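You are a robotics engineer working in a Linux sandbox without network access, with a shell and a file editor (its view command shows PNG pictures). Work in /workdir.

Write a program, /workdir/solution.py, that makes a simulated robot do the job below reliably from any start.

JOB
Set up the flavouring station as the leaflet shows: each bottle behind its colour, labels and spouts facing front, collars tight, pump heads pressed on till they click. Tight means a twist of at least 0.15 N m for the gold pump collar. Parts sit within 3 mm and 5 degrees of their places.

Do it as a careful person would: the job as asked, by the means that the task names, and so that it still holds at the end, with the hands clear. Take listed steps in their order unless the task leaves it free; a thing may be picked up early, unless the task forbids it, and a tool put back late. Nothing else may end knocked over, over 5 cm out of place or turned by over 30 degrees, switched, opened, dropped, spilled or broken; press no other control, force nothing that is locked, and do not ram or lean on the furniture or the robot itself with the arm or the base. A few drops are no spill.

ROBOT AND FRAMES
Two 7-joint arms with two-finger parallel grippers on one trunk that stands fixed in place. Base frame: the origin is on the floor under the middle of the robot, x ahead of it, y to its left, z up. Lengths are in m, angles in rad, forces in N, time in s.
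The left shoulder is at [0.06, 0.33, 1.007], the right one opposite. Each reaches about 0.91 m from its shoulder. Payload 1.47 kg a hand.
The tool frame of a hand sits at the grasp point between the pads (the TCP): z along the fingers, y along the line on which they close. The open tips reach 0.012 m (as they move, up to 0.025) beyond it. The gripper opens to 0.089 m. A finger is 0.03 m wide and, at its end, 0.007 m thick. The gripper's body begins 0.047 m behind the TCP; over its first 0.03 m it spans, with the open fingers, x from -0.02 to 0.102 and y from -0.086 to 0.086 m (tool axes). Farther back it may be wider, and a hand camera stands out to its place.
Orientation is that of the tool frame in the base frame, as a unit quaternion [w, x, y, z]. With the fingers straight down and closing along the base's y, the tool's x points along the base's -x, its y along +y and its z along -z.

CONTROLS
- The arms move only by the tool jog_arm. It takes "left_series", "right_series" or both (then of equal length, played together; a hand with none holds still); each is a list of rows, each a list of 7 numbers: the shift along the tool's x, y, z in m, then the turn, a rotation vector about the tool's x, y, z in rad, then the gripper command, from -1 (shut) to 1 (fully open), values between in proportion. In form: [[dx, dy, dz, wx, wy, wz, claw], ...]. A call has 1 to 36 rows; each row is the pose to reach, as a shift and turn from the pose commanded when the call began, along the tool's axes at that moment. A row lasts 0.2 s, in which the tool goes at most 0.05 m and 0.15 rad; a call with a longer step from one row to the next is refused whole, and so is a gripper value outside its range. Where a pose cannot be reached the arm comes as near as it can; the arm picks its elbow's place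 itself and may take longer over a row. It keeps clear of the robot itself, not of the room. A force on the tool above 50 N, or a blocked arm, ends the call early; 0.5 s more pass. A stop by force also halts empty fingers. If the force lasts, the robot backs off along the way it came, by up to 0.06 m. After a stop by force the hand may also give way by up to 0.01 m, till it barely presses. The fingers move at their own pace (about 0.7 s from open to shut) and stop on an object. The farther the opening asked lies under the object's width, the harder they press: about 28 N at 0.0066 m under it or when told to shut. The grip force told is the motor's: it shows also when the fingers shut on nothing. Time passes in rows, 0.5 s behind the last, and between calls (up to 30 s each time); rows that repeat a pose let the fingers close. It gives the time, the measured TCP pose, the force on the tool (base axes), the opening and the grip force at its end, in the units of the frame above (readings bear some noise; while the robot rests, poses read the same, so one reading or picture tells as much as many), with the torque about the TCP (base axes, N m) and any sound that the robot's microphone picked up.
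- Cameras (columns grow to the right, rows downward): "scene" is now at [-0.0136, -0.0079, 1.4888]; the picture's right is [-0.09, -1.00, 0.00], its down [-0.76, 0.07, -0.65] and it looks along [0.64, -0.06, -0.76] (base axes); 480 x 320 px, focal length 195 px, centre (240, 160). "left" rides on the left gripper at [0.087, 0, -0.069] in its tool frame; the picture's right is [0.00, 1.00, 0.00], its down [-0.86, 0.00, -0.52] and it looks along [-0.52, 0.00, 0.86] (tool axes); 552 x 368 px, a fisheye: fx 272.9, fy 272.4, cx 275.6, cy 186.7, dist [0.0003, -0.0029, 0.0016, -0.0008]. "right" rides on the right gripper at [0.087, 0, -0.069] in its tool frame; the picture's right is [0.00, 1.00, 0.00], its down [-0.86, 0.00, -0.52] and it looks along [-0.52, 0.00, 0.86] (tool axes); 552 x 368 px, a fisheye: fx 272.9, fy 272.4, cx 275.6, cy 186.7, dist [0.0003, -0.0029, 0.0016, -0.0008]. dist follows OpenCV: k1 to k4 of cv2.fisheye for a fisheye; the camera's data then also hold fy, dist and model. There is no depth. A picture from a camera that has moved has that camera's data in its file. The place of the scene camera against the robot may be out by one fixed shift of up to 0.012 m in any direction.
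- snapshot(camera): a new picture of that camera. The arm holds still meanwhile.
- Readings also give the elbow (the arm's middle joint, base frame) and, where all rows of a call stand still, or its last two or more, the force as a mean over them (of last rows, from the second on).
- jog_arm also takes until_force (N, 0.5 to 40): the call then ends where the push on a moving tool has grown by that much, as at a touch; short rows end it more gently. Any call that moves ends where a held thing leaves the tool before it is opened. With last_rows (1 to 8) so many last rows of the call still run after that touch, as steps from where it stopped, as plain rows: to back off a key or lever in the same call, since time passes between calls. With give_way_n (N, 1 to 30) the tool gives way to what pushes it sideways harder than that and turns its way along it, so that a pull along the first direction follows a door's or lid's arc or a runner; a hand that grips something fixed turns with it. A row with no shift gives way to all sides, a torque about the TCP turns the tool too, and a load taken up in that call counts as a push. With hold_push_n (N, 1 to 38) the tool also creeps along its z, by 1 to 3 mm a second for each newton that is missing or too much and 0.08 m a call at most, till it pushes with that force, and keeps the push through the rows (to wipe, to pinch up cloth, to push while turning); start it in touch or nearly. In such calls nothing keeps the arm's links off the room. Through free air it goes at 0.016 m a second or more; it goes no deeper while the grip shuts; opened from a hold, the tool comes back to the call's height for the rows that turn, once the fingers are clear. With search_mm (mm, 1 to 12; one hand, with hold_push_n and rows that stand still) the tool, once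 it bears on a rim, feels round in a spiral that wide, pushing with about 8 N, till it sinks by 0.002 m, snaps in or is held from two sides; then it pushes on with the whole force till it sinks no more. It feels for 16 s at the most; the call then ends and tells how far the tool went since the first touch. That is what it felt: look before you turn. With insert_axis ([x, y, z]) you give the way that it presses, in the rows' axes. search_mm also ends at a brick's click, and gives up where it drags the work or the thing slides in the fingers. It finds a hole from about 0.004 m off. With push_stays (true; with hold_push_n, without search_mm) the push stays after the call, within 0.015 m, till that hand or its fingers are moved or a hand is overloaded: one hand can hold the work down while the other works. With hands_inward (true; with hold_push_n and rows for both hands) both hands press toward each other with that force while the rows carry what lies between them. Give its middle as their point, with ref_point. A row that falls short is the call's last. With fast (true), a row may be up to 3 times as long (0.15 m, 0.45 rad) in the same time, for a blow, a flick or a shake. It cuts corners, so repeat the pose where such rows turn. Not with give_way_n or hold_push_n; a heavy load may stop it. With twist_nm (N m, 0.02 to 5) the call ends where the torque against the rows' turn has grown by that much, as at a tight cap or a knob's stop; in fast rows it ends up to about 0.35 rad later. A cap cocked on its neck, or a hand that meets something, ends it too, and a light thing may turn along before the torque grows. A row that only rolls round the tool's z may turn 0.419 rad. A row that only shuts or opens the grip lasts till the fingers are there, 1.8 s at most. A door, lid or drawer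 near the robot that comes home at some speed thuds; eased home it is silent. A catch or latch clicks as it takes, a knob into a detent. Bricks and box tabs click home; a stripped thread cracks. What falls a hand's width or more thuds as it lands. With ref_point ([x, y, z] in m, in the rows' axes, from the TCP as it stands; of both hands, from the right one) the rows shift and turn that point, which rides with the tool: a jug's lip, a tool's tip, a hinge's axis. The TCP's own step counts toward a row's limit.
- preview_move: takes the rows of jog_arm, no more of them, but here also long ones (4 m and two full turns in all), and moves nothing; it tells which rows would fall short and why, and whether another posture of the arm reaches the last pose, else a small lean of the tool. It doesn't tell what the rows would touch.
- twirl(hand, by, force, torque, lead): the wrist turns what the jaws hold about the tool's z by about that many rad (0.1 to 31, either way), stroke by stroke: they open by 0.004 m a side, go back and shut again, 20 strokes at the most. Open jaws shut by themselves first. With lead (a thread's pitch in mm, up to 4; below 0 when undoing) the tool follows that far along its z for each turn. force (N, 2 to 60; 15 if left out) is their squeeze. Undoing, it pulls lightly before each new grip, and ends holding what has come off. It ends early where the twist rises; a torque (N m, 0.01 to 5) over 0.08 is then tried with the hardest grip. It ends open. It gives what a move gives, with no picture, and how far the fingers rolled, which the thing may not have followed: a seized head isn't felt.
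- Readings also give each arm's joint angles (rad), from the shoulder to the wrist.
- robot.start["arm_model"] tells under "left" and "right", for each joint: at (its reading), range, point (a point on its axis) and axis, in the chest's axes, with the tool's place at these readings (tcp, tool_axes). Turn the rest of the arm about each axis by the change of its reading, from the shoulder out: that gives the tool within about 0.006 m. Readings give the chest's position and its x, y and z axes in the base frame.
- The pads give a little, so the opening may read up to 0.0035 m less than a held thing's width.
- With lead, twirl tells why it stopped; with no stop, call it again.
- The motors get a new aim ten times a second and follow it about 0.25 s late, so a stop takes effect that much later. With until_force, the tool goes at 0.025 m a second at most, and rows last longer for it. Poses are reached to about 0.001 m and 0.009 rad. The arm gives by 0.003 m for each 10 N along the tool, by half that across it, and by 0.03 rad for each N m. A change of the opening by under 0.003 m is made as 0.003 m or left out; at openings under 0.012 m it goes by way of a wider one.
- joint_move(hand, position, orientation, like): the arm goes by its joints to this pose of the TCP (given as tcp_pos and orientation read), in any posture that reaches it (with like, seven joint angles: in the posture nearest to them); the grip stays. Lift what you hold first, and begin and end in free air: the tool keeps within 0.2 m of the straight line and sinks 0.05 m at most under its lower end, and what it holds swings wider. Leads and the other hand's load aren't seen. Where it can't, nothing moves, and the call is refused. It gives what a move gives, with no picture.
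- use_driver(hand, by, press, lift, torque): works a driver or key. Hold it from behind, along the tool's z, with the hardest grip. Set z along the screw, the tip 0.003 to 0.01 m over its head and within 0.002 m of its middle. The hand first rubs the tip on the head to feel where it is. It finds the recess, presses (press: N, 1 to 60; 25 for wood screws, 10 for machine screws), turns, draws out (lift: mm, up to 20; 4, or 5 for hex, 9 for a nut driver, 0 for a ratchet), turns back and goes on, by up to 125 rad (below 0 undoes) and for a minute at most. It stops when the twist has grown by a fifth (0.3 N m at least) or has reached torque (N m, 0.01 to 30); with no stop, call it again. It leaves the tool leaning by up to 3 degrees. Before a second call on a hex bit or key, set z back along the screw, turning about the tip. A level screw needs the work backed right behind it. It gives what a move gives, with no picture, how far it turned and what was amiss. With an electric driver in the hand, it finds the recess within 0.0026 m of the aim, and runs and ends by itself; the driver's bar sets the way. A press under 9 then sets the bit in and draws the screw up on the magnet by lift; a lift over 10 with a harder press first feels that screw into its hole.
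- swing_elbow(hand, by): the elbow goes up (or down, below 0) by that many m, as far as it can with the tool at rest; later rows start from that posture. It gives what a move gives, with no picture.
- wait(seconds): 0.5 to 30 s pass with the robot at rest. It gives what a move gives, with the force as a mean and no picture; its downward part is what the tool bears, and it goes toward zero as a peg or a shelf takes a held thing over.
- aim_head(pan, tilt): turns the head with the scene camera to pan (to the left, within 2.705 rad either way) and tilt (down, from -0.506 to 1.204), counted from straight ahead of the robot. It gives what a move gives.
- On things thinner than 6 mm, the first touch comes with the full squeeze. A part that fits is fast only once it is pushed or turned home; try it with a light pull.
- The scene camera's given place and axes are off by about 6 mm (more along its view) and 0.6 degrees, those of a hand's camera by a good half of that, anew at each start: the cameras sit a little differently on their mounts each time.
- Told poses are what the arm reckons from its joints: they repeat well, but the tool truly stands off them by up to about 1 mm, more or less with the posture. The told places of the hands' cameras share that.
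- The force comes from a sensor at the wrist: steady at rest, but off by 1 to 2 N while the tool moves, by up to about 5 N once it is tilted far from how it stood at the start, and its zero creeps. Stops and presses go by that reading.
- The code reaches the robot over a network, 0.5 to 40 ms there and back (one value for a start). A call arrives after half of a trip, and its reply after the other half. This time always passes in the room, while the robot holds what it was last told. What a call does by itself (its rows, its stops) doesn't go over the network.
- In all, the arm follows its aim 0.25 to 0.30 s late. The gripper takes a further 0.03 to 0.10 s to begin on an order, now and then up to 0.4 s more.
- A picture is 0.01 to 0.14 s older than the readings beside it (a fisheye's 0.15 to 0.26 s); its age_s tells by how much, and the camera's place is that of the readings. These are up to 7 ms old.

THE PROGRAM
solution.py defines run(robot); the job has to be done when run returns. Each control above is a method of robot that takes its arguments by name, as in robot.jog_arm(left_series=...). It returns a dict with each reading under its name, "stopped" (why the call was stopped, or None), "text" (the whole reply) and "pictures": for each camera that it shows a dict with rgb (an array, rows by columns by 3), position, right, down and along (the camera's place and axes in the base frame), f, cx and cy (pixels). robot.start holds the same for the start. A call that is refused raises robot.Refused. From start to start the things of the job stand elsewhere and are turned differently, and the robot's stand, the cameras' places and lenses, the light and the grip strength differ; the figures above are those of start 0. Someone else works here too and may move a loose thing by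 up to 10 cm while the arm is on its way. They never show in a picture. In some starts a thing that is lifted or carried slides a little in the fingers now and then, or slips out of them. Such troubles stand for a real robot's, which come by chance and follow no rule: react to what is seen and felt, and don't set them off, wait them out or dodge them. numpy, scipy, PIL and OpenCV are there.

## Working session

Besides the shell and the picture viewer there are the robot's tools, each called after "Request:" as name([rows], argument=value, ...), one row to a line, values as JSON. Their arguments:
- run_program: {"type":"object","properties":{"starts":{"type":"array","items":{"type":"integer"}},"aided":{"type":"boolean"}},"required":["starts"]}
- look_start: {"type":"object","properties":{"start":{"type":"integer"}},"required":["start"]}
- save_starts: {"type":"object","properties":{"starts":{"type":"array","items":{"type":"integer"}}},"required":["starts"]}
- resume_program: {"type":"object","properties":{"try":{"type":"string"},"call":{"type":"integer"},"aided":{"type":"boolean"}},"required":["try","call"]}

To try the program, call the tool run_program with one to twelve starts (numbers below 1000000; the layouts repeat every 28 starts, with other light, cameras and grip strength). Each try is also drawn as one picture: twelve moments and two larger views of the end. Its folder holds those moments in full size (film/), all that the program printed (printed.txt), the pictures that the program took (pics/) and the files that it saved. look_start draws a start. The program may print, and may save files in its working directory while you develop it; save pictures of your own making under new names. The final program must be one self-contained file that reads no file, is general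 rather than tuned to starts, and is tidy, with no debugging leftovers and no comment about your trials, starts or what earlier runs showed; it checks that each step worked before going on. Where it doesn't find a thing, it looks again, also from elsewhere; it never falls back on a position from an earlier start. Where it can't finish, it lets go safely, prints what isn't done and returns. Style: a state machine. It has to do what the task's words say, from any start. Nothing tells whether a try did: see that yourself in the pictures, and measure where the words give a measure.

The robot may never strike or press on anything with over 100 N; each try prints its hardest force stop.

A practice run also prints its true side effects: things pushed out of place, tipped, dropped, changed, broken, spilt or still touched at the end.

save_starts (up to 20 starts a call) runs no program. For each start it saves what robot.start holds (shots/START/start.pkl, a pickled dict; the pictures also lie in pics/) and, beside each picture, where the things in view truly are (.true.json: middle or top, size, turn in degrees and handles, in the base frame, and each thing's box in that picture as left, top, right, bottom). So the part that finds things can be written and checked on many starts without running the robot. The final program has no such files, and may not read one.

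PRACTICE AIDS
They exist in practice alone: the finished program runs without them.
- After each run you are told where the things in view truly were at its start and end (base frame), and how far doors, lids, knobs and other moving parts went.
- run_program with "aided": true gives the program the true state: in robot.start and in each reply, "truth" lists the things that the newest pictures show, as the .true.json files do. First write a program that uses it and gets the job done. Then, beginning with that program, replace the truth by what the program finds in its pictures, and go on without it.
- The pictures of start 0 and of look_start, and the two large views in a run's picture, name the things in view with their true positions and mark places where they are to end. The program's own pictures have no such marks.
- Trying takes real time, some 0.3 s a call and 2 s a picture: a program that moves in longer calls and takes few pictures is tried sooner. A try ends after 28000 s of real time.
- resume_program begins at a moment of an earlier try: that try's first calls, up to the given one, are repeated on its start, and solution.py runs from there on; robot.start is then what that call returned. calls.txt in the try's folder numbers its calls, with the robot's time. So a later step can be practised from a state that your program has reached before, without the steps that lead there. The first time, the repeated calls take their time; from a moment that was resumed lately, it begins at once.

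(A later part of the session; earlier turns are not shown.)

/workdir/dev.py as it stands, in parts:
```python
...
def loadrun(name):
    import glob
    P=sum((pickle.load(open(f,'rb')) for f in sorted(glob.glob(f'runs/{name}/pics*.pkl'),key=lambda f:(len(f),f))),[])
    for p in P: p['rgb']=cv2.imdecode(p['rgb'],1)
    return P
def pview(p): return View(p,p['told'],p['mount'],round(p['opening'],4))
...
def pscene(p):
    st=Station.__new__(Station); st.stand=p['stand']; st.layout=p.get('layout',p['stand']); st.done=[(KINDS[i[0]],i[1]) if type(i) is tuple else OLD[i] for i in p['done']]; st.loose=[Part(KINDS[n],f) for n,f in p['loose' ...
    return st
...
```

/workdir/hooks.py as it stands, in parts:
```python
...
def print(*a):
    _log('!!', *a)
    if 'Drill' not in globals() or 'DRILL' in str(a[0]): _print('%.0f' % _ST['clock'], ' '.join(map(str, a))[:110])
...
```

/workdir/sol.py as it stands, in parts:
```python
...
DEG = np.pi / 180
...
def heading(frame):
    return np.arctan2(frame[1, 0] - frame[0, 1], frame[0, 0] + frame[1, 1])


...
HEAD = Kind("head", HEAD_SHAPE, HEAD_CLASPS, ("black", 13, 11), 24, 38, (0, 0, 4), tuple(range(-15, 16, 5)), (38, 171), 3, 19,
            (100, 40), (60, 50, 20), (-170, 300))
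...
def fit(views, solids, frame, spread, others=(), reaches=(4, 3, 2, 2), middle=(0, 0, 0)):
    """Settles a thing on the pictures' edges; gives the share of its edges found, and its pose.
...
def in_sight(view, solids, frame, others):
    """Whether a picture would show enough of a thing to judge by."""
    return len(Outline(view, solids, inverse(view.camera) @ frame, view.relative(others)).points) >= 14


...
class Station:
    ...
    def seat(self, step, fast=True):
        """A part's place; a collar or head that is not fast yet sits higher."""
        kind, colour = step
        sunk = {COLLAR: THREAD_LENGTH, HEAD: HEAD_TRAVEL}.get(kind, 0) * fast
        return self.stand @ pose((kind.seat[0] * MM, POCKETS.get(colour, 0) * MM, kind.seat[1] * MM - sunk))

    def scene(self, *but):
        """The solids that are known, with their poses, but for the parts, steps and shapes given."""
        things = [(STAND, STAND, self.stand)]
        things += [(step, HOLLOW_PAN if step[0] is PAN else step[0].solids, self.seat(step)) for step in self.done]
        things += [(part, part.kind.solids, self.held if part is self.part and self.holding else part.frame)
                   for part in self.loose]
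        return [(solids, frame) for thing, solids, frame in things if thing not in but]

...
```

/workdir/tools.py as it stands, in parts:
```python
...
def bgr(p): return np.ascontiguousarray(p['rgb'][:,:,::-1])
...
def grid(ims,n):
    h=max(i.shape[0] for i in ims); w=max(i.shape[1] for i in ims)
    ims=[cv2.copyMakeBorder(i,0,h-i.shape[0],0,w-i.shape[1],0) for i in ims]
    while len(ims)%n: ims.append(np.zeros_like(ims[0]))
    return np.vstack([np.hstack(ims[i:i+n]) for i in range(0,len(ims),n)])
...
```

```bash
cd /workdir && sed -n 381,760p src/p6_job.py
```

```text
        if not self.holds_well():
            raise Trouble(f"the fingers do not hold the {self.part.kind.name}")

    def over_seat(self, back, up):
        seat = self.seat(self.step, fast=False)
        return shifted(seat, self.stand[:3, :3] @ (-back * MM, 0, up * MM)) @ inverse(self.in_hand)

    def bring(self):
        """Carries the part to the stand, low over the table for as long as it can, and looks at its place."""
        arm, kind = self.arm, self.part.kind
        if kind in LANES:
            self.travel(self.over_seat(kind.seat[0] - LANES[kind], 60 - kind.seat[1]))
        self.travel(self.over_seat(kind.approach[0], kind.mouth + (20 if kind.corner else 24)))
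        self.check_hold()
        view = arm.view()
        share, frame = self.see_stand(view)
        if share < 0.35 and not self.setbacks:
            raise Trouble("the stand is not where it was")
        if share > 0.65 and kind.is_bottle:
            self.note_stand(frame)
        for back in kind.approach[1:]:
            arm.glide(self.over_seat(back, kind.mouth + 14))
            view = arm.view()
        self.see_target(view)
        return self.tuck if kind.corner else self.insert

    def hover(self, place):
        """Takes the held part to a pose near by, keeping to the higher of the two levels."""
        arm = self.arm
        goal = place @ inverse(self.in_hand)
        rise = goal[2, 3] - arm.aim[2, 3]
        arm.go(shifted(arm.aim, rise * UP) if rise > 0 else shifted(goal, -rise * UP), goal, pace=0.02, within=0.8 * MM)
        self.check_hold()

    def dip(self, forward, aside):
        """Dips a near corner of a flat part into its recess, some mm off the two walls, feels for these,
        and lays the part level along them. Tells whether it went in."""
        arm, kind = self.arm, self.part.kind
        side, half = np.sign(ahead(arm.aim)[1]) or 1, kind.mouth / 2
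        corner, outward = np.array([-kind.corner[0], side * kind.corner[1], half]) * MM, side * self.target[:3, 1]
        steep, slanted = (half + np.array([5.5, 7])) / kind.corner / 2

        def tool(forward, aside, depth, pitch, roll):
            shift = np.array([forward, -side * aside, kind.mouth - depth]) * MM
            return self.target @ pose(shift) @ pivot(corner, turn(y=-pitch) @ turn(x=-side * roll)) @ inverse(self.in_hand)

        def jams(*stage):
            return arm.feel([tool(*stage)], 7, MM) or arm.rest()[2] > idle[2] + 2
        self.hover(tool(forward, aside, -14, steep, slanted) @ self.in_hand)
        idle = arm.rest()
        way = not jams(forward, aside, half, steep, slanted) and arm.nudge(outward, 2 * aside + 2)
        if not way:
            return False
        for aside in aside - way + np.array([1, 1.7, 2.4]):
            if jams(forward, aside, half, steep, 0):
                return False
            if (idle - arm.force) @ outward < 1:
                break
        way = arm.nudge(-self.target[:3, 0], 2 * forward + 2)
        if not way or jams(forward - way + 0.3, aside, half, 0, 0):
            return False
        arm.feel([tool(forward - way + 0.8, aside + 0.2, depth, 0, 0) for depth in (half + 0.5, kind.mouth + 3)], 4, MM)
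        return self.height() < self.home * MM

    def tuck(self):
        if self.dip(3.5, 5) or self.dip(5.5, 9):
            return self.release
        raise Trouble(f"the {self.part.kind.name} does not go into its place")

    def takes_stem(self):
        """Presses lightly on the head; tells whether it sinks onto the pump's stem."""
        before = self.height()
        self.arm.lower(19 * MM, 26, MM)
        return self.arm.clicked or before - self.height() > 1.8 * MM

    def insert(self):
        """Lowers the part into its place; where it catches, lifts it a little and tries round about.
        A bottle that has got past the rim of its pocket is pushed on."""
        arm, kind = self.arm, self.part.kind
        clear, rim, along = (kind.mouth + 24) * MM, kind.mouth * MM, ahead(arm.aim)
        for forward, aside in PROBES:
            self.hover(shifted(self.target, (forward * along + aside * np.cross(UP, along)) * MM + clear * UP))
            if self.height() < 65 * MM or not arm.lower(self.height() - 55 * MM, 3.5, 3 * MM):
                arm.lower(self.height() + 6 * MM, 3.5, 1.5 * MM)
            rim = max(rim, self.height())
            if kind.is_bottle and 5 * MM < self.height() < rim - 1.5 * MM and arm.lower(self.height() - 2 * MM, 12, 1.5 * MM):
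                arm.ease()
            self.check_hold()
            clear = rim + 6 * MM if kind.is_bottle else self.height() + 6 * MM
            if self.height() < self.home * MM and (kind is not HEAD or self.takes_stem()):
                self.part.mounted = kind in (COLLAR, HEAD)
                self.part.frame = self.target
                return {COLLAR: self.regrip, HEAD: self.press}.get(kind, self.release)
        raise Trouble(f"the {kind.name} catches {self.height() / MM:.0f} mm above its place")

    def regrip(self):
        """Lets the collar settle on the neck, to take it anew in the grip that suits turning."""
        self.let_go()
        return self.locate

    def twist(self, axis):
        """The torque on the hand about the upright through a point."""
        return (self.arm.torque + np.cross(self.arm.tool[:3, 3] - axis, self.arm.force))[2]

    def holds_twist(self, axis, idle):
        """Turns on by single degrees; tells whether the twist at rest rises to that of a tight collar."""
        for _ in range(8):
            self.arm.rest()
            if self.twist(axis) - idle > TIGHT:
                return True
            self.arm.play([pivot(axis, turn(z=-1 * DEG)) @ self.arm.aim])
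        return False

    def tighten(self):
        """Screws the collar down stroke by stroke, the last turns slowly, till it is tight."""
        arm, collar = self.arm, self.part
        axis, most = collar.frame[:3, 3], collar.turned + 1.5 * THREAD_ANGLE

        def turned(tool, angle):
            """A tool pose screwed along the thread; below zero is on."""
            return shifted(pivot(axis, turn(z=angle)) @ tool, THREAD_LENGTH * angle / THREAD_ANGLE * UP)

        def sweep_to(tool, angle, pace):
            return [turned(tool, part) for part in np.linspace(0, angle, int(abs(angle) / pace) + 2)[1:]]
        while collar.turned < most:
            sunk = THREAD_LENGTH * min(collar.turned / THREAD_ANGLE, 1)
            collar.frame = pose(np.r_[axis[:2], self.seat(self.step, fast=False)[2, 3] - sunk])
            start = collar.frame @ self.grip
            back = heading(start @ inverse(arm.aim))
            if back > 5 * DEG:
                arm.fingers(COLLAR.opening * MM)
                arm.play(sweep_to(arm.aim, back, 7 * DEG))
            arm.go(start, within=MM)
            arm.fingers(SHUT)
            self.check_hold()
            idle = self.twist(axis)
            pace = (6 if collar.turned + self.stroke < 0.93 * THREAD_ANGLE else 2) * DEG
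            stop = arm.play(sweep_to(shifted(start, -0.8 * MM * UP), -self.stroke, pace), twist_nm=0.2)
            tight = stop and self.holds_twist(axis, idle)
            angle = heading(start @ inverse(arm.tool))
            if tight and collar.turned + angle < 0.8 * THREAD_ANGLE:
                arm.play(sweep_to(arm.aim, angle, 6 * DEG), twist_nm=0.5)
                raise Trouble("the collar binds before it is down")
            collar.turned += angle
            if tight:
                return self.release
        raise Trouble("the collar does not get tight")

    def press(self):
        """Presses the head on with the fingers that hold it."""
        arm = self.arm
        for _ in range(3):
            if not arm.clicked:
                arm.lower(8 * MM, 30, MM)
        clicked = arm.clicked
        arm.ease()
        if clicked:
            return self.release
        self.let_go()
        return self.push

    def push(self):
        """Presses on the top of a head with shut fingers, till it clicks or is found to be down."""
        arm = self.arm
        top = pose(self.target[:2, 3].tolist() + [self.seat(self.step)[2, 3] + HEAD_HEIGHT], (self.target @ self.put)[:3, :3])
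        down = top @ pose((14.5 * MM, 0, 2.1 * MM - finger_tip(SHUT)))
        self.travel(shifted(down, 35 * MM * UP))
        arm.fingers(SHUT)
        arm.go(shifted(down, 22 * MM * UP), within=MM)
        if not arm.lower(28 * MM, 3.5, 1.5 * MM):
            self.part.mounted = False
            raise Trouble("the head is not on the pump")
        for _ in range(6):
            if not arm.clicked and arm.force[2] < 45:
                arm.lower(10 * MM, 30, MM)
        home = arm.clicked or arm.tool[2, 3] < down[2, 3] + 2 * MM
        arm.ease()
        arm.go(shifted(arm.aim, 30 * MM * UP))
        if not home:
            raise Trouble("the head does not click")
        return self.tick_off

    def let_go(self):
        arm = self.arm
        arm.fingers(max(self.opening * MM, arm.asked))
        self.in_hand = None
        arm.play(arm.path([shifted(arm.aim, 50 * MM * UP)], 0.02))

    def release(self):
        self.part.frame = self.seat(self.step)
        self.let_go()
        return self.tick_off if self.part.mounted else self.verify

    def verify(self):
        """Looks whether the part is in its place; in doubt, from other sides too."""
        arm, kind, seat = self.arm, self.part.kind, self.seat(self.step)
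        others, direction = self.scene(self.part), ahead(arm.aim)
        for aside in (0, 1, -1):
            if kind.corner:
                view = self.look_at(seat[:3, 3] - (0.09, 0, 0), 0.24, (0, 60 * aside, 0))
                share, frame = fit([view], kind.solids, seat, (2, 2, 2, 0.5, 2, 1), others, (3, 2, 2))
            else:
                self.travel(lookout(arm, kind, seat, turn(z=20 * aside * DEG) @ direction))
                share, frame = self.recognise(arm.view(), kind, seat, 3 * MM, others)
            if share > 0.45 and distance(frame, seat) < 7 * MM and lean(frame) < 5 * DEG:
                return self.tick_off
        raise Trouble(f"the {kind.name} does not sit in its place")

    def tick_off(self):
        self.loose.remove(self.part)
        self.done.append(self.step)
        self.part = self.last = None
        self.setbacks, self.balks, self.tried = 0, 0, []
        for arm in self.arms:
            arm.handicap = 0
        return self.choose

    # -- states that follow a setback

    def lay_down(self):
        """Lowers the held part at its refuge till it rests on something."""
        clear = (self.part.kind.lift[2] + 10) * MM + SLIDE
        self.travel(shifted(self.refuge, clear * UP))
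        if self.arm.lower(clear + 6 * MM, 3.5, 2 * MM):
            self.arm.ease()
        self.part.frame = self.held

    def free_hand(self):
        """Sets down what is held, or notes where it was lost, and gets the fingers clear.
        Tells whether the part was brought to its refuge."""
        arm, part, brought = self.arm, self.part, False
        if self.holding and not part.mounted:
            arm.rest()
            part.frame, brought = self.held, self.holds_well()
            if brought:
                arm.play(arm.path([shifted(arm.aim, (arm.tool[2, 3] - arm.aim[2, 3] + 15 * MM) * UP)], 0.01))
                self.lay_down()
                part.frame = self.refuge @ self.in_hand
            elif arm.opening > MM and arm.lower(foot(hand_shape(0), arm.tool) - self.stand[2, 3], 3.5, 2 * MM):
                arm.ease()
        if part:
            self.let_go()
        return brought

    def recover(self):
        """Takes up the step afresh, with a new look at the stand and for the part."""
        if self.layout is None:
            return self.find_stand
        self.arm.handicap += 10 * (self.setbacks > 2)
        brought = self.free_hand() and self.setbacks <= 2 and not self.tried
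        part, self.part = self.part, None
        self.check_stand()
        if part is None:
            return self.choose if self.step is None or self.waiting(self.step[0]) else self.seek
        if part.mounted or brought:
            return self.choose
        self.forget(part)
        if not part.touched:
            self.survey(np.r_[self.last[:2], self.stand[2, 3]], [part.kind])
        return self.seek if self.missing(part.kind) else self.choose

    def forget(self, part):
        self.loose.remove(part)
        self.last = part.frame[:3, 3]

    def seek(self):
        """Looks for a part that may lie in any way: first where it was last, then all over the table.
        The more has been looked at, the less sure it needs to be of the best find."""
        kind, inspected, best = self.step[0], [], (0, None)
        for looks, points in enumerate(self.suspects(kind, self.zone(kind.zone) if self.last is None else self.last)):
            bar = max(kind.found - 0.04 * looks, 0.45)
            for point in points:
                if best[0] < bar and all(np.linalg.norm(point - other) > 0.015 for other in inspected):
                    inspected.append(point)
                    best = max(best, self.inspect(kind, point), key=by_first)
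            if best[0] >= bar:
                self.part = Part(kind, best[1], touched=True)
                self.loose.append(self.part)
                return self.judge
        print(f"a {kind.name} is nowhere to be seen")
        return self.choose if self.waiting(kind) else self.give_up

    def judge(self):
        """Decides what to do with a part that has been found again. One that balks too often is taken another way."""
        part, kind = self.part, self.part.kind
        seat, angle = self.seat(self.step, fast=False), skew(kind, part.frame)
        x, y, z = part.frame[:3, 3]
        on_bench = abs(y - self.zone(BENCH)[1]) < 0.12
        rest = min(self.stand[2, 3] + np.multiply([0] if on_bench else [4, kind.rests], MM), key=lambda rest: abs(z - rest))
        if lean(part.frame) > (8 if kind is PAN else 5) * DEG:
            return self.pick_up
        if distance(part.frame, seat) < 4 * MM and abs(angle - skew(kind, seat)) < 4 * DEG:
            part.frame = self.target = seat
            part.mounted = kind in (COLLAR, HEAD)
            return self.choose if part.mounted else self.tick_off
        if abs(z - rest) < 4 * MM and abs(angle) < 30 * DEG and self.balks % 4 < 3 and (on_bench or kind is not PAN):
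            part.frame = pose((x, y, rest), turn(z=angle))
            return self.choose
        return self.pick_up

    def clasp(self, take):
        """Feels its way down to a tool pose and shuts the fingers, which get longer as they do so."""
        arm, part = self.arm, self.part
        clear = bounds(part.kind.solids, part.frame)[1][2] - foot(finger_shape(self.width * MM), take) + 10 * MM
        growth = (finger_tip(self.width * MM) - finger_tip(self.opening * MM)) * np.cos(tilt_of(take))
        self.travel(shifted(take, (clear + 20 * MM) * UP))
        arm.fingers(self.opening * MM)
        arm.go(shifted(take, clear * UP), within=MM)
        rise = 0
        if arm.lower(clear - 6 * MM, 5, 3 * MM) or arm.lower(growth + 8 * MM, 5, MM):
            arm.ease()
            rise = arm.tool[2, 3] + growth - take[2, 3]
        if rise > min(0.4 * self.width + 6, 20) * MM:
            raise Trouble(f"the fingers met something on the way to the {part.kind.name}")
        arm.go(shifted(take, rise * UP), pace=0.01)
        arm.fingers(SHUT)
        self.check_hold()

    def pick_up(self):
        """Takes a part as it lies and sets it down in a better way. A pump goes straight to its bottle."""
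        part, kind, seat = self.part, self.part.kind, self.seat(self.step)
        self.setbacks += 1
        if self.setbacks > MOST_SETBACKS:
            return self.give_up
        arm, take, land, self.width, settled = choose_regrasp(
            self.arms, kind, part.frame, self.bench[:3, 3], seat, cloud(self.scene(part)), self.tried)
        self.tried.append(take)
        self.opening = self.width + CLASP_PLAY
        self.take_arm(arm)
        self.clasp(take)
        self.in_hand = inverse(arm.tool) @ settled
        direct = kind is PUMP and lean(land @ self.in_hand) < 45 * DEG
        if direct:
            self.in_hand = self.in_hand @ pose(axes=turn(z=heading(seat) - heading(land @ self.in_hand)))
            self.home = SIDE_HOLD
        self.refuge = take if direct else land
        self.lift(kind.lift[2] * UP)
        if direct:
            return self.bring
        self.lay_down()
        self.let_go()
        self.forget(part)
        self.part = None
        return self.seek

    def give_up(self):
        for step in STEPS:
            if step not in self.done:
                print(f"not done: {title(step)}")
        try:
            self.free_hand()
            if self.layout is not None:
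                self.park()
        except (Trouble, self.robot.Refused) as trouble:
            print(f"the hand is not clear: {trouble}")
        return None

    def finish(self):
        self.park()
        return None


def run(robot):
    Station(robot).run()
```

```bash
cd /workdir && cat hooks.py | cut -c1-260 | head -60; tail -25 runs/022_start119/log.txt | cut -c1-200
```

```text
# ======== development hooks (not part of the final program)
import pickle as _pk, time as _tm, traceback as _tb
np.set_printoptions(precision=1, suppress=True, linewidth=220)
_LOG = open('log.txt', 'w'); _PICS = []; _ST = {'state': '', 'truth': [], 'clock': 0, 'n': 0}
_print = print
def _log(*a): _print(*a, file=_LOG, flush=True)
def print(*a):
    _log('!!', *a)
    if 'Drill' not in globals() or 'DRILL' in str(a[0]): _print('%.0f' % _ST['clock'], ' '.join(map(str, a))[:110])
class _Proxy:
    def __init__(s, r): s._r = r; s.start = r.start; s.Refused = r.Refused
    def __getattr__(s, k):
        def call(**kw):
            r = getattr(s._r, k)(**kw); _ST['n'] += 1; _ST['clock'] = r.get('clock', _ST['clock'])
            if k == 'snapshot':
                _ST['truth'] = r.get('truth') or []; S = _ST['S']; arm = S.arms[kw['camera'] == 'right']
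                p = dict(r['pictures'][kw['camera']]); p.update(tag=_ST['state'], note=_ST.get('note'), layout=S.layout, step=S.step and STEPS.index(S.step), cam=kw['camera'], truth=r.get('truth'), tcp=arm.tool[:3, 3], R=arm.tool[:3, :3], opening=arm.opening,
                    told=arm.mount_told, mount=arm.mount, stand=S.stand, in_hand=S.in_hand, done=[(d[0].name, d[1]) for d in S.done], loose=[(q.kind.name, q.frame) for q in S.loose], part=S.part and (S.part.kind.name, S.part.frame))
                p['rgb'] = cv2.imencode('.png', p['rgb'])[1]; _PICS.append(p); _log('  #%d pic %d' % (_ST['n'], len(_PICS) - 1))
            else:
                h = kw.get('hand') or ('left' if 'left_series' in kw else 'right')
                _log('  #%d %.1f %s %s n=%d %s' % (_ST['n'], _ST['clock'], k[:4], h[0], len(kw.get(h + '_series', [])), {a: b for a, b in kw.items() if a in ('until_force', 'twist_nm', 'hold_push_n', 'search_mm')} or ''),
                     np.array(r[h + '_tcp_pos']) * 1e3, 'F', np.array(r[h + '_wrist_force']), 'T %.2f %.2f %.2f' % tuple(r[h + '_ft_torque']), 'op %.1f' % (r[h + '_opening'] * 1e3), 'J', np.array(r[h + '_joint angles']), (r['stopped'] or '')[:14] if 'changed b
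            return r
        return call
_NAMES = {'drip pan': 'drip pan', 'grate': 'grate', 'orange bottle': 'caramel', 'green bottle': 'mint', 'red bottle': 'cherry', 'blue bottle': 'blueberry', 'pump': 'tube', 'collar': 'collar', 'head': 'head', 'stand': 'syrup stand'}
def _cmp(name, solids, F):
    P = carry(F, np.vstack([s.points for s in solids])); L = np.vstack([s.points for s in solids]); c = carry(F, (L.min(0) + L.max(0)) / 2)
    T = [t for t in _ST['truth'] if _NAMES[name] in t['name']]
    if not T: return '-'
    t = min(T, key=lambda t: np.linalg.norm(c - t['centre']))
    return '%s dyaw %.1f tilt %.1f/%s' % ((c - t['centre']) * 1e3, (heading(F) / DEG - t['yaw'] - 90 + 180) % 360 - 180, lean(F) / DEG, t['tilt'])
def _wrap(name):
    f = getattr(Station, name)
    def g(s, *a, **kw):
        old = _ST['state']; _ST['state'] = name; t = _tm.process_time()
        if not a and name != 'lay_down': _log(name.upper(), s.step and (s.step[0].name, s.step[1]))
        if name in ('inspect', 'look_twice'): _ST['note'] = a[1]
        try: r = f(s, *a, **kw)
        finally: _ST['state'] = old
        if name in ('calibrate', 'check_stand', 'note_stand'): _log('  stand', _cmp('stand', STAND, s.stand), *([np.r_[unscrew(q.mount_error)[:3] * 1e3, unscrew(q.mount_error)[3:] / DEG] for q in s.arms] if name == 'calibrate' else []))
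        if name == 'survey': _log('  known', [(q.kind.name[:6], (q.frame[:2, 3] * 1e3).round().tolist()) for q in s.loose if q.kind in a[1]])
        if name == 'dip': _log('  dip', r, 'height %.1f' % (s.height() * 1e3))
        if name == 'takes_stem': _log('  takes', r, 'height %.1f' % (s.height() * 1e3))
        if name == 'see_stand' and s.holding: _log('  carried', _cmp(s.part.kind.name, s.part.kind.solids, s.held))
        if name == 'see_target': _log('  target', (s.target - s.seat(s.step))[:3, 3] * 1e3, _cmp('pump', PUMP.solids, shifted(s.seat((PUMP, s.step[1])), (s.target - s.seat(s.step))[:3, 3])) if s.step[0] in (COLLAR, HEAD) else '')
        if name == 'locate': _log('  part', s.part.kind.name, _cmp(s.part.kind.name, s.part.kind.solids, s.part.frame), s.arm.name, 'tilt %.0f yaw %.0f' % (np.arccos(-s.grip[2, 2]) / DEG, np.arctan2(*ahead(s.grip)[1::-1]) / DEG))
        if name == 'close_in': _log('  seen', _cmp(s.part.kind.name, s.part.kind.solids, s.part.frame))
        if name == 'grasp' and s.holding and _ST['truth']: s.arm.snapshot(); _log('  lifted', _cmp(s.part.kind.name, s.part.kind.solids, s.held))
        if name == 'inspect': _log('  inspected', a[1] * 1e3, 'share %.2f' % r[0], 'at', carry(inverse(s.stand), carry(r[1], a[0].patch[2] * MM * UP)) * 1e3, 'z', (r[1][:3, 2] * 100).round(), 'x', (r[1][:3, 0] * 100).round(), _cmp(a[0].name, a[0].solids, r[1])
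        if name == 'lay_down': _log('  laid', 'lean %.0f heading %.0f foot %.1f' % (lean(s.held) / DEG, heading(s.held) / DEG, 1e3 * (foot(s.part.kind.solids, s.held) - s.stand[2, 3])))
        if name == 'tighten': _log('  turned %.0f' % (s.part.turned / DEG))
        if name in ('insert', 'tuck'): _log('  height %.1f' % (s.height() * 1e3))
        if name == 'verify': _log('  placed', s.step[0].name, _cmp(s.step[0].name, s.step[0].solids, s.seat(s.step)))
        if _tm.process_time() - t > 3: _log('  cpu', name, round(_tm.process_time() - t, 1))
        return r
    g.__name__ = name; setattr(Station, name, g)
for _n in 'find_stand calibrate choose locate close_in grasp bring tuck regrip insert tighten press release finish see_stand note_stand check_stand survey dip takes_stem push see_target verify recover give_up seek judge pick_up clasp inspect lay_down look_twic
  #1241 1884.7 join l n=0  [734.7 104.6 971.1] F [-0.5 -0.1  0.7] T 0.03 -0.06 0.05 op 24.1 J [ 0.4  0.5 -0.1  1.4 -0.1  0.7  0.3]  
  #1242 1885.5 jog_ l n=1  [734.6 104.7 971. ] F [-0.5  0.1  0.8] T 0.01 -0.06 0.03 op 24.1 J [ 0.4  0.5 -0.1  1.4 -0.1  0.7  0.3]   left joints allow a turn about the tool's z of=[3.665, -3.142]
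  #1243 pic 91
  share 1.00
  target [-0.5 -0.5  8. ] -
INSERT ('head', 'orange')
  #1244 1887.6 jog_ l n=7  [774.7 103.3 980.6] F [-0.4  0.1  0.8] T 0.02 -0.03 0.02 op 24.1 J [ 0.4  0.7 -0.1  1.2 -0.1  0.9  0.3]   left joints allow a turn about the tool's z of=[3.665, -3.142]
  #1245 1892.4 jog_ l n=23 {'until_force': 3.5} [774.3 103.6 955.4] F [-0.6  0.1  1.7] T 0.04 0.01 0.04 op 24.1 J [ 0.4  0.7 -0.1  1.2 -0.1  0.8  0.3] stopped in row  left joints allow a turn about th
TAKES_STEM ('head', 'orange')
  #1246 1896.8 jog_ l n=19 {'until_force': 26} [775.4 103.4 952. ] F [-2.3  0.6 15.8] T 0.05 0.04 0.04 op 24.1 J [ 0.4  0.7 -0.1  1.2 -0.1  0.7  0.3]   left joints allow a turn about the tool's z of=[
  takes True height -1.5
  height -1.5
PRESS ('head', 'orange')
  #1247 1899.2 jog_ l n=9 {'until_force': 30} [776.4 103.2 951.1] F [-4.7  1.4 22. ] T 0.08 0.04 0.04 op 24.1 J [ 0.4  0.7 -0.1  1.3 -0.1  0.7  0.3]   left joints allow a turn about the tool's z of=[3
  #1248 1901.6 jog_ l n=9 {'until_force': 30} [777.3 103.3 944.4] F [-3.4  1.2 22.3] T 0.09 -0.04 0.03 op 24.1 J [ 0.4  0.7 -0.1  1.3 -0.1  0.7  0.3]  snap left joints allow a turn about the tool's z 
  #1249 1903.2 jog_ l n=5  [774.4 103.2 944.3] F [0.7 0.  1.4] T -0.02 -0.16 0.03 op 24.1 J [ 0.4  0.7 -0.1  1.2 -0.1  0.8  0.3]   left joints allow a turn about the tool's z of=[3.665, -3.142]
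RELEASE ('head', 'orange')
  #1250 1904.4 jog_ l n=2  [774.3 103.2 944.2] F [-0.3  0.   0.9] T 0.03 -0.02 0.04 op 38.1 J [ 0.4  0.7 -0.1  1.2 -0.1  0.8  0.3]   left joints allow a turn about the tool's z of=[3.665, -3.142]
  #1251 1906.0 jog_ l n=5  [774.2 103.9 994.4] F [-0.3  0.1  0.9] T 0.01 -0.02 0.03 op 38.1 J [ 0.4  0.7 -0.1  1.1 -0.1  0.9  0.3]   left joints allow a turn about the tool's z of=[3.665, -2.967]
CHOOSE None
FINISH None
  #1252 1907.6 join l n=0  [ 685.8  172.5 1016.9] F [-0.5 -0.4  0.5] T 0.09 -0.05 0.07 op 38.1 J [ 0.3  0.3 -0.1  1.7 -0.1  0.7  0.3]  
  #1253 1909.0 join l n=0  [ 597.1  241.8 1038. ] F [-0.4 -0.2  0.7] T 0.08 -0.04 0.05 op 38.1 J [ 0.3 -0.1 -0.1  2.1 -0.1  0.7  0.2]  
  #1254 1910.2 join l n=0  [ 508.6  310.9 1059.2] F [-0.4  0.3  1. ] T 0.00 -0.03 0.02 op 38.1 J [ 0.  -0.4  0.   2.3 -0.   0.8  0. ]  
  #1255 1912.1 join l n=0  [ 420.6  379.1 1080.2] F [-0.3 -0.1  1. ] T 0.05 -0.01 0.05 op 38.1 J [-0.1 -0.7 -0.1  2.5  0.   1.  -0.2]  
```

```bash
cd /workdir && cat dev.py | cut -c1-220; cat a2.py | cut -c1-220; for s in 112 113 114 115 116 117 118 119 120 121 122 123; do echo -n "$s snaps: "; grep -c -i "snap\b" runs/022_start$s/log.txt; grep -E "turned [0-9]" runs/022_start$s/log.txt | tr -s ' \n' ' '; echo; done
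```

```text
from tools import *
import sol as S
from sol import *
np.set_printoptions(precision=2,suppress=True,linewidth=200)
def campose(p): return pose(p['position'],Rotation.from_matrix(np.array([p[k] for k in('right','down','along')]).T).as_matrix())
def told(P,h):
    L=[inverse(pose(p['tcp'],p['R']))@campose(p) for p in P if p['cam']==h]
    return L[0]@screw(np.mean([unscrew(inverse(L[0])@l) for l in L],0))
def view(p,T,M=None): return View(p,T,T if M is None else M,p['opening'])
def tpose(t):
    return pose([*t['centre'][:2],t['foot_top_z'][0]],turn(z=(t['yaw']+90)*DEG))
def find_t(P,name):
    out={}
    for p in P:
        for t in p['truth'] or []:
            if name in t['name']: out[tuple(t['centre'])]=t
    return list(out.values())
def draw(v,items,f=3,roi=None,gamma=0.8,reach=2):
    im=up(np.ascontiguousarray(v.rgb[:,:,::-1]),f); im=(255*(im/255.)**gamma).astype(np.uint8)
    allp=[]
    for solids,frame,others in items:
        o=Outline(v,solids,frame,others); off,c=o.measure(v,reach); allp.append(o.pixels)
        for q,n,d,cc in zip(o.pixels,o.normals,off,c):
            a=((q+.5)*f-.5); col=(0,255,0) if cc>.5 and abs(d)<.5 else (0,255,255) if cc>.5 and abs(d)<1 else (0,0,255)
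            cv2.circle(im,tuple((a*16).astype(int)),16,col,-1,cv2.LINE_AA,4)
    if roi=='auto':
        q=np.vstack(allp)
        if len(q):
            a=np.maximum(q.min(0)-15,0).astype(int); b=(q.max(0)+15).astype(int); im=im[a[1]*f:b[1]*f,a[0]*f:b[0]*f]
    elif roi: im=im[roi[1]*f:roi[3]*f,roi[0]*f:roi[2]*f]
    return im
from scipy.spatial import cKDTree
def bundle(sights,makers,dims,dsig,groups,reaches=(5,4,3,2,2,2)):
    """sights: (view,makerkey,arg,[group keys],place(*xs),others(*xs)); makers[key](dims,arg)->solids; groups: key->sigma array"""
    dims=dict(dims); names=list(dsig); idx={}; n=len(names)
    for k,s in groups.items(): idx[k]=np.arange(n,n+len(s)); n+=len(s)
    sig=np.r_[[dsig[k] for k in names],np.concatenate([np.array(s,float) for s in groups.values()])]
    x=np.zeros(n); d0=dict(dims)
    for reach in reaches:
        cur={**d0,**{k:d0[k]+x[i]*sig[i] for i,k in enumerate(names)}}
        cache={}; rows=[]
        for v,mk,arg,gs,place,others in sights:
            if (mk,arg) not in cache:
                base=makers[mk](cur,arg); pert=[]
                P0=np.vstack([s.points for s in base]); T0=0
                for k in names:
                    sh=makers[mk]({**cur,k:cur[k]+0.1},arg); D=[]
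                    for a,b in zip(base,sh):
                        dd=np.zeros_like(a.points)
                        if True:
                            _,j=cKDTree(np.c_[b.points,0.01*np.abs(b.marks[1])]).query(np.c_[a.points,0.01*np.abs(a.marks[1])])
                            dd=b.points[j]-a.points; dd-=(dd*b.marks[1][j]).sum(1)[:,None]*b.marks[1][j]; dd[np.linalg.norm(dd,axis=1)>0.0003]=0
                        D.append(dd/0.1)
                    pert.append(np.vstack(D))
                cache[mk,arg]=base,cKDTree(P0),pert
            base,tree,pert=cache[mk,arg]
            xs=lambda x:[x[idx[g]]*sig[idx[g]] for g in gs]
            F=place(*xs(x)); o=Outline(v,base,F,others(*xs(x)))
            if len(o.points)<5: continue
            off,c=o.measure(v,reach); j=tree.query(o.points)[1]
            f=lambda F,P:((v.pixels(carry(F,P))-o.pixels)*o.normals).sum(1)
            cols=[];J=[]
            for i,k in enumerate(names): cols.append(i); J.append(f(F,o.points+pert[i][j]*0.01)/0.01*sig[i])
            for g in gs:
                for i in idx[g]:
                    y=x.copy(); y[i]+=0.01; cols.append(i); J.append(f(place(*xs(y)),o.points)/0.01)
            rows.append((np.array(cols),np.array(J).T,-off,c*min(1,40/len(c))/.09,mk))
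        x0=x.copy()
        for scale in (reach,reach/2,reach/4,reach/4):
            H=np.eye(n); g=np.zeros(n); st={}
            for cols,J,r,w,mk in rows:
                e=r+J@(x-x0)[cols]; ww=w/(1+(e/scale)**2)**2
                H[np.ix_(cols,cols)]+=J.T@(ww[:,None]*J); g[cols]+=J.T@(ww*(J@x0[cols]-r)); st.setdefault(mk,[]).append(np.abs(e[w>0]))
            x=np.linalg.solve(H,g)
    sd=np.sqrt(np.diag(np.linalg.inv(H)))*sig
    print({k:'%.2f±%.2f'%(d0[k]+x[i]*sig[i],sd[i]) for i,k in enumerate(names)})
    print({k:(round(np.median(np.concatenate(e)),2),round((np.concatenate(e)<1).mean(),2)) for k,e in st.items()})
    return {**d0,**{k:d0[k]+x[i]*sig[i] for i,k in enumerate(names)}},{k:x[i]*sig[i] for k,i in idx.items()}
def loadrun(name):
    import glob
    P=sum((pickle.load(open(f,'rb')) for f in sorted(glob.glob(f'runs/{name}/pics*.pkl'),key=lambda f:(len(f),f))),[])
    for p in P: p['rgb']=cv2.imdecode(p['rgb'],1)
    return P
def pview(p): return View(p,p['told'],p['mount'],round(p['opening'],4))
KINDS={k.name:k for k in [PAN,GRATE,PUMP,COLLAR,HEAD,*BOTTLES.values()]}
def show(name,idx,out='v/a.png',n=2,f=1.5):
    P=loadrun(name); cv2.imwrite(out,grid([up(bgr(P[i]),f) for i in idx],n))
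_C=['orange','green','red','blue']; OLD=[(PAN,None),(GRATE,None)]+[(BOTTLES[c],c) for c in _C]+[(k,c) for k in SETS for c in _C]
def pscene(p):
    st=Station.__new__(Station); st.stand=p['stand']; st.layout=p.get('layout',p['stand']); st.done=[(KINDS[i[0]],i[1]) if type(i) is tuple else OLD[i] for i in p['done']]; st.loose=[Part(KINDS[n],f) for n,f in p['loose'
    return st
def crop(v,kind,frame,others=(),size=260,marks=True):
    f=4; c=v.pixels(carry(inverse(v.camera)@frame,np.mean(bounds(kind.solids,np.eye(4)),0))); lo,hi=bounds(kind.solids,np.eye(4))
    r=int(0.62*(hi-lo).max()*v.focal[0]/np.linalg.norm(frame[:3,3]-v.camera[:3,3]))+8
    im=draw(v,[(kind.solids,inverse(v.camera)@frame,v.relative(others))] if marks else [],f=f)
    im=cv2.copyMakeBorder(im,600,600,600,600,0); x,y=(np.clip(c,0,v.size)*f+600).astype(int); r=min(r*f,590)
    return cv2.resize(im[y-r:y+r,x-r:x+r],(size,size),interpolation=cv2.INTER_AREA)
import re,sys,glob
for d in sorted(glob.glob('runs/%s_*'%sys.argv[1])):
    L=open(d+'/log.txt').read().split('\n'); out=[]; cur=None; tilt=''
    for l in L:
        m=re.match(r'  part .* (left|right) tilt (\d+)',l)
        if m: tilt=m[1][0]+m[2]
        if re.match('[A-Z]',l):
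            cur=None
            if l.startswith('INSERT') and sys.argv[2] in l.split(',')[0]: cur=[l.split("'")[3][0]+':'+tilt]; out.append(cur)
        elif cur is not None and 'until_force' in l and 'stopped' in l:
            m=re.search(r'\[([^\]]*)\] F \[([^\]]*)\]',l); cur.append('%.0f'%float(m[1].split()[2]))
    print(d[-3:],' | '.join(' '.join(c) for c in out))
112 snaps: 4
 turned 1089 turned 1091 turned 1093 turned 1090 
113 snaps: 4
 turned 1090 turned 1088 turned 1088 turned 1088 
114 snaps: 4
 turned 1091 turned 1090 turned 1094 turned 1097 
115 snaps: 4
 turned 1090 turned 1090 turned 1091 turned 1091 
116 snaps: 4
 turned 1096 turned 1089 turned 1088 turned 1089 
117 snaps: 4
 turned 1092 turned 1088 turned 1090 turned 1091 
118 snaps: 4
 turned 1088 turned 1090 turned 1093 turned 1093 
119 snaps: 4
 turned 1089 turned 1091 turned 1093 turned 1100 
120 snaps: 4
 turned 1090 turned 1091 turned 1091 turned 1090 
121 snaps: 4
 turned 1089 turned 1096 turned 1095 turned 1092 
122 snaps: 4
 turned 1087 turned 1093 turned 1091 turned 1091 
123 snaps: 4
 turned 1100 turned 1100 turned 1090 turned 1098 
```

```bash
cd /workdir && cat > a11.py <<'E'
# heads as they stand at the end, measured in the last pictures
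import sys,glob
from dev import *
ims=[]
for d in sorted(glob.glob('runs/%s_*'%sys.argv[1])):
    P=loadrun(d[5:]); out=[]
    for c in ('blue','red','green'):
        Q=[p for p in P if ('head',c) in p['done'] and p['tag'] in('bring','see_stand','see_target')][-4:]
        st=pscene(Q[-1]); step=(HEAD,c); seat=st.seat(step); V=[pview(p) for p in Q]
        V=[v for v in V if in_sight(v,HEAD.solids,seat,st.scene(step))]
        if not V: out.append(c+' unseen'); continue
        sh,F=fit(V,HEAD.solids,seat,(1,1,3,.1,.1,8),st.scene(step),(5,4,3,2,2))
        out.append('%s n%d %.2f dz %+.1f yaw %+.1f'%(c[0],len(V),sh,(F-seat)[2,3]*1e3,heading(F)/DEG))
    print(d[-3:],' | '.join(out)); ims.append(bgr(P[-2]))
cv2.imwrite('v/a.png',grid(ims[:6],3))
E
OMP_NUM_THREADS=1 python3 a11.py 022
```

```text
112 b n3 0.69 dz +4.1 yaw -0.4 | r n4 0.47 dz +2.1 yaw -1.0 | g n2 0.49 dz -1.4 yaw -0.4
113 b n4 0.73 dz +3.9 yaw +1.3 | r n4 0.64 dz +3.6 yaw +2.1 | g n2 0.57 dz +0.3 yaw -0.3
114 b n3 0.63 dz +3.7 yaw +0.3 | r n4 0.62 dz +3.2 yaw -0.2 | g n2 0.59 dz +0.2 yaw -0.2
115 b n4 0.79 dz +4.1 yaw +1.2 | r n4 0.60 dz +3.7 yaw +1.4 | g n2 0.64 dz +3.4 yaw +2.4
116 b n4 0.80 dz +4.9 yaw +2.2 | r n4 0.69 dz +4.5 yaw +2.7 | g n2 0.62 dz +2.2 yaw -0.9
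117 b n4 0.84 dz +4.3 yaw +5.3 | r n4 0.68 dz +3.2 yaw +1.5 | g n2 0.79 dz +2.4 yaw +1.4
118 b n4 0.69 dz +2.6 yaw +0.7 | r n4 0.57 dz +2.7 yaw +1.4 | g n2 0.67 dz +2.1 yaw +2.4
119 b n4 0.86 dz +2.6 yaw +1.3 | r n4 0.66 dz +2.5 yaw +1.4 | g n2 0.75 dz +2.0 yaw +1.2
120 b n3 0.83 dz +3.9 yaw +0.3 | r n4 0.62 dz +3.4 yaw +2.3 | g n2 0.54 dz +1.8 yaw -2.1
121 b n4 0.71 dz +3.8 yaw +3.2 | r n4 0.71 dz +3.1 yaw +1.1 | g n2 0.60 dz +2.3 yaw -2.3
122 b n4 0.74 dz +2.7 yaw +1.3 | r n4 0.65 dz +2.6 yaw +1.6 | g n2 0.63 dz +0.6 yaw -0.6
123 b n4 0.76 dz +3.4 yaw -0.5 | r n4 0.60 dz +3.2 yaw +0.1 | g n2 0.55 dz +0.5 yaw -0.9
```

View /workdir/v/a.png

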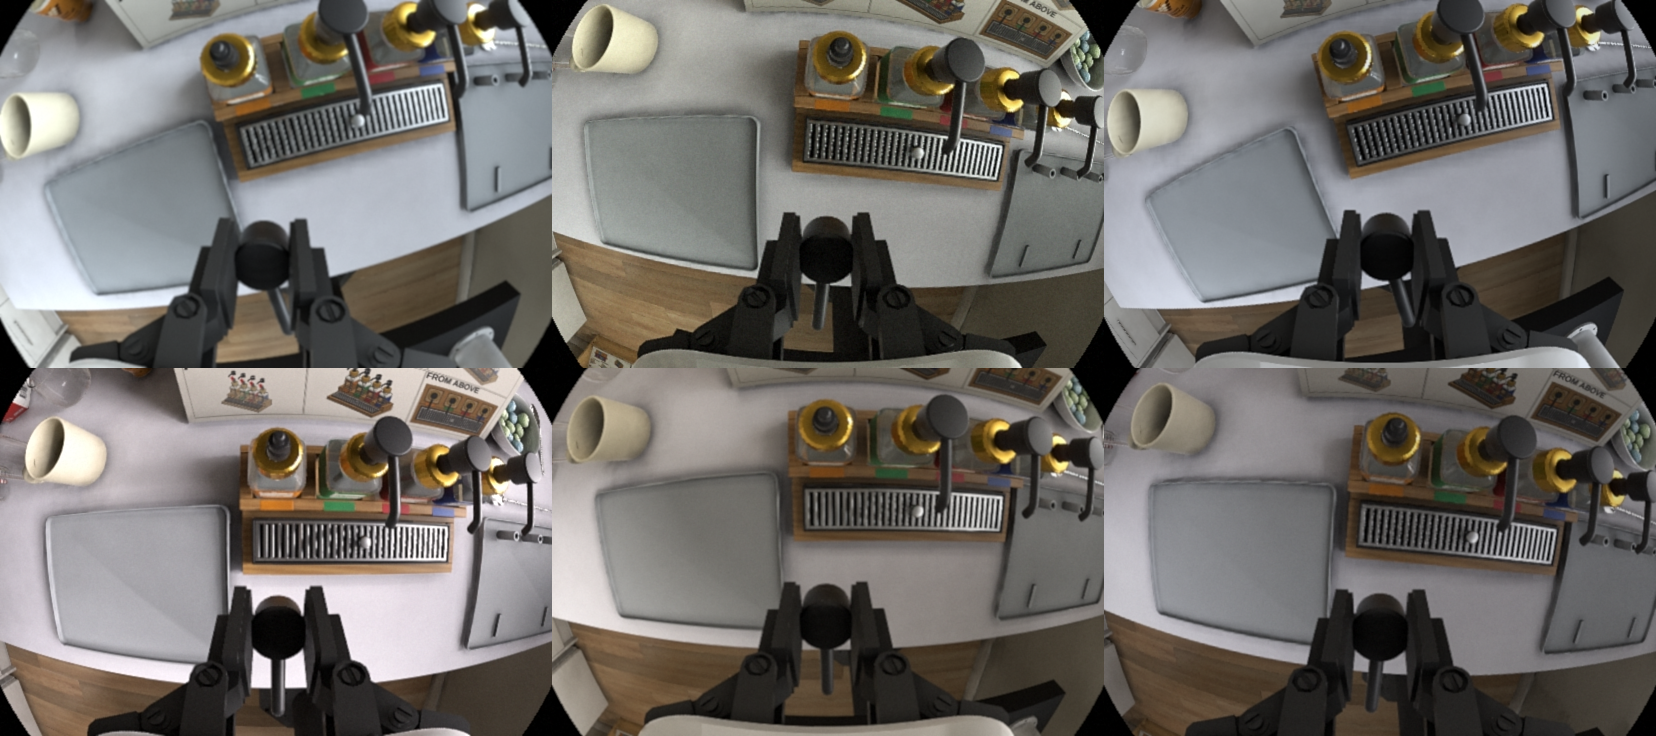

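```bash
cd /workdir && awk 'length>125{print FILENAME": "FNR": "length}' src/*.py; sed -n '/^def run(robot)/,$p' hooks.py; python3 -m pyflakes sol.py 2>&1 | head
```

```text
src/p2_shapes.py: 80: 126
src/p2_shapes.py: 90: 126
src/p5_plan.py: 92: 126
src/p5_plan.py: 101: 126
src/p5_plan.py: 161: 126
src/p5_plan.py: 199: 127
src/p5_plan.py: 202: 134
src/p6_job.py: 170: 126
src/p6_job.py: 178: 129
src/p6_job.py: 250: 134
src/p6_job.py: 292: 130
src/p6_job.py: 300: 131
src/p6_job.py: 327: 126
src/p6_job.py: 349: 141
src/p6_job.py: 466: 126
src/p6_job.py: 545: 126
def run(robot):
    S = _ST['S'] = globals().get('Drill', Station)(_Proxy(robot))
    try: S.run()
    except Exception: _log(_tb.format_exc()); _print(_tb.format_exc()[-600:])
    finally: [_pk.dump(_PICS[i:i + 60], open('pics%d.pkl' % (i // 60), 'wb')) for i in range(0, len(_PICS), 60)]; _print('done', len(S.done), 'of', len(STEPS), 'clock', _ST['clock'])
python3.13: No module named pyflakes
```

```bash
cd /workdir && awk 'length>120{print FILENAME":"FNR": "$0}' src/*.py | sed 's/src\///'
```

```text
p2_shapes.py:12:             slab(46, 46, 7.7, (0, 45), glass), slab(46, 46, 7.7, (88.8, 94), glass), lathe([(46, 94), (27, 105)], glass),
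p2_shapes.py:78: PAN = Kind("drip pan", PAN_SHAPE, PAN_CLASPS, ("black", 26, 8), 3, 18, (-24.5, 0, 8), (-90, 90), (-32.3, 12), 7, 1.8, (75,),
p2_shapes.py:80: GRATE = Kind("grate", GRATE_SHAPE, GRATE_CLASPS, ("ribbed", 22, 8), 14, 34, (0, 0, 13), tuple(range(-45, 46, 5)), (-32.3, 16),
p2_shapes.py:81:              12, 3, (62,), (50, 75, 20), (-200, -270), rests=11, afar=[box((-22, 22), (-121, 121), (4, 10.5), "ribbed")],
p2_shapes.py:83: BOTTLES = {colour: Kind(f"{colour} bottle", bottle_shape(colour), BOTTLE_CLASPS, (colour, 26, 67), 48, 57, (0, 0, 76), (0,),
p2_shapes.py:88: COLLAR = Kind("collar", COLLAR_SHAPE, COLLAR_CLASPS, ("gold", 17, 10), 35, 48, (0, 0, 8.5), (), (38, 131), 43, 19, (100, 40),
p2_shapes.py:90: HEAD = Kind("head", HEAD_SHAPE, HEAD_CLASPS, ("black", 13, 11), 24, 38, (0, 0, 4), tuple(range(-15, 16, 5)), (38, 171), 3, 19,
p3_vision.py:59:             cv2.fillConvexPoly(covered, cv2.convexHull(self.pixels(carry(frame, solid.points)).round().astype(np.int32)), 1)
p3_vision.py:75:         return self.centre + self.focal * points[..., :2] * (angle * np.polyval(self.bend, angle ** 2) / across)[..., None]
p3_vision.py:131:         self.points, self.tangents, self.pixels, self.normals = points[keep], tangents[keep], pixels[keep], normals[keep]
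p3_vision.py:190:             return np.concatenate([((view.pixels(carry(place(x * spread), o.points)) - o.pixels) * o.normals).sum(1) - f[0]
p3_vision.py:223:     sights = [(view, solids, lambda x, view=view: inverse(view.camera) @ moved(x), view.relative(others)) for view in views]
p3_vision.py:316:     return [turn(z=yaw) @ turn(y=slant * DEG) @ turn(z=spin * DEG) for slant in range(0, 109 if kind is PUMP else 181, 18)
p5_plan.py:37:     plain = shifted(pose(point, tool_axes(yaw, tilt * DEG)), (up * UP - back * turn(z=yaw)[:, 0]) * MM) @ pose((0, 0, -0.02))
p5_plan.py:38:     options = [(angle, pivot(point, turn(*plain[:3, 1] * angle * DEG)) @ plain) for angle in (0, 7, 14, 21, -7, -14, -21)]
p5_plan.py:92:             takes = [min(((strain(arm, frame @ leaning @ grip, kind.opening, round_part) + 10 * lean(leaning), leaning @ grip)
p5_plan.py:101:                 options.append((cost + stiffness(arm, frame @ take[1]) + stiffness(arm, seat @ put[1]), arm, take[1], put[1]))
p5_plan.py:161:         shift = seat[:3, 3] - frame[:3, 3] if upright and kind is PUMP else bench - np.r_[(low + high)[:2] / 2, low[2] - fall]
p5_plan.py:179:         options += [(first + second + strain(arm, land, width + CLASP_PLAY, round_landing), arm, take, land, width, settled)
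p5_plan.py:199:                 margins[index] = min(margins[index], (arm.chain.agility(arm.chain.posture(collar @ grips[index])) - 0.14) / 10)
p5_plan.py:202:                     worth = 20 * min(margins[low:high + 1].min() / MM, 4) + high - low - 20 * abs(tilt - BEST_TILT) - arm.handicap / 2
p6_job.py:12: PROBES = [(0, 0), (-2.5, 0), (2.5, 0), (0, 2), (0, -2), (-5, 0), (5, 0), (-8, 0), (8, 0)]    # mm along and across the pads
p6_job.py:170:             if share > 0.6 and self.missing(kind) and all(distance(frame, part.frame) > 0.022 for part in self.waiting(kind)):
p6_job.py:178:         self.travel(next((tool for tool in tools if arm.slack(tool) > 10 * MM and room(tool, FULL_OPENING, obstacles) > 12 * MM),
p6_job.py:224:         found = [fit([view], STAND, frame, (8, 8, 0.5 if self.layout is not None else 15, 0.1, 0.1, 4), reaches=(8, 5, 3, 2))
p6_job.py:250:             spread, middle = ((1, 1, 0.3, 0.1, 0.1, 0.4), (0, 0, 0)) if kind is GRATE else ((1, 1, 0.3, 0.1, 0.1, 0.01), (0, 0, 0.13))
p6_job.py:292:                        (view.with_fingers(), finger_shape(view.opening), lambda x, seen=seen, view=view: seen(x) @ view.tool, [])]
p6_job.py:300:         for kinds in sorted((list(BOTTLES.values()), [COLLAR, HEAD], [PUMP]), key=lambda kinds: -kinds[0].zone[1] * self.arm.side):
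p6_job.py:314:         self.part = max(self.waiting(kind), key=lambda part: (part.mounted, part.touched, -distance(part.frame, self.bench)))
p6_job.py:327:             arm, self.grip, self.put = choose_grip(self.arms, kind, part.frame, self.seat(self.step), cloud(self.scene(part)))
p6_job.py:349:             fits = [fit([view], solids, part.frame, spread, others, (6, 4, 3, 2), middle) for solids in (kind.solids, kind.detail) if solids]
p6_job.py:425:             return self.target @ pose(shift) @ pivot(corner, turn(y=-pitch) @ turn(x=-side * roll)) @ inverse(self.in_hand)
p6_job.py:466:             if kind.is_bottle and 5 * MM < self.height() < rim - 1.5 * MM and arm.lower(self.height() - 2 * MM, 12, 1.5 * MM):
p6_job.py:545:         top = pose(self.target[:2, 3].tolist() + [self.seat(self.step)[2, 3] + HEAD_HEIGHT], (self.target @ self.put)[:3, :3])
p6_job.py:669:         rest = min(self.stand[2, 3] + np.multiply([0] if on_bench else [4, kind.rests], MM), key=lambda rest: abs(z - rest))
```

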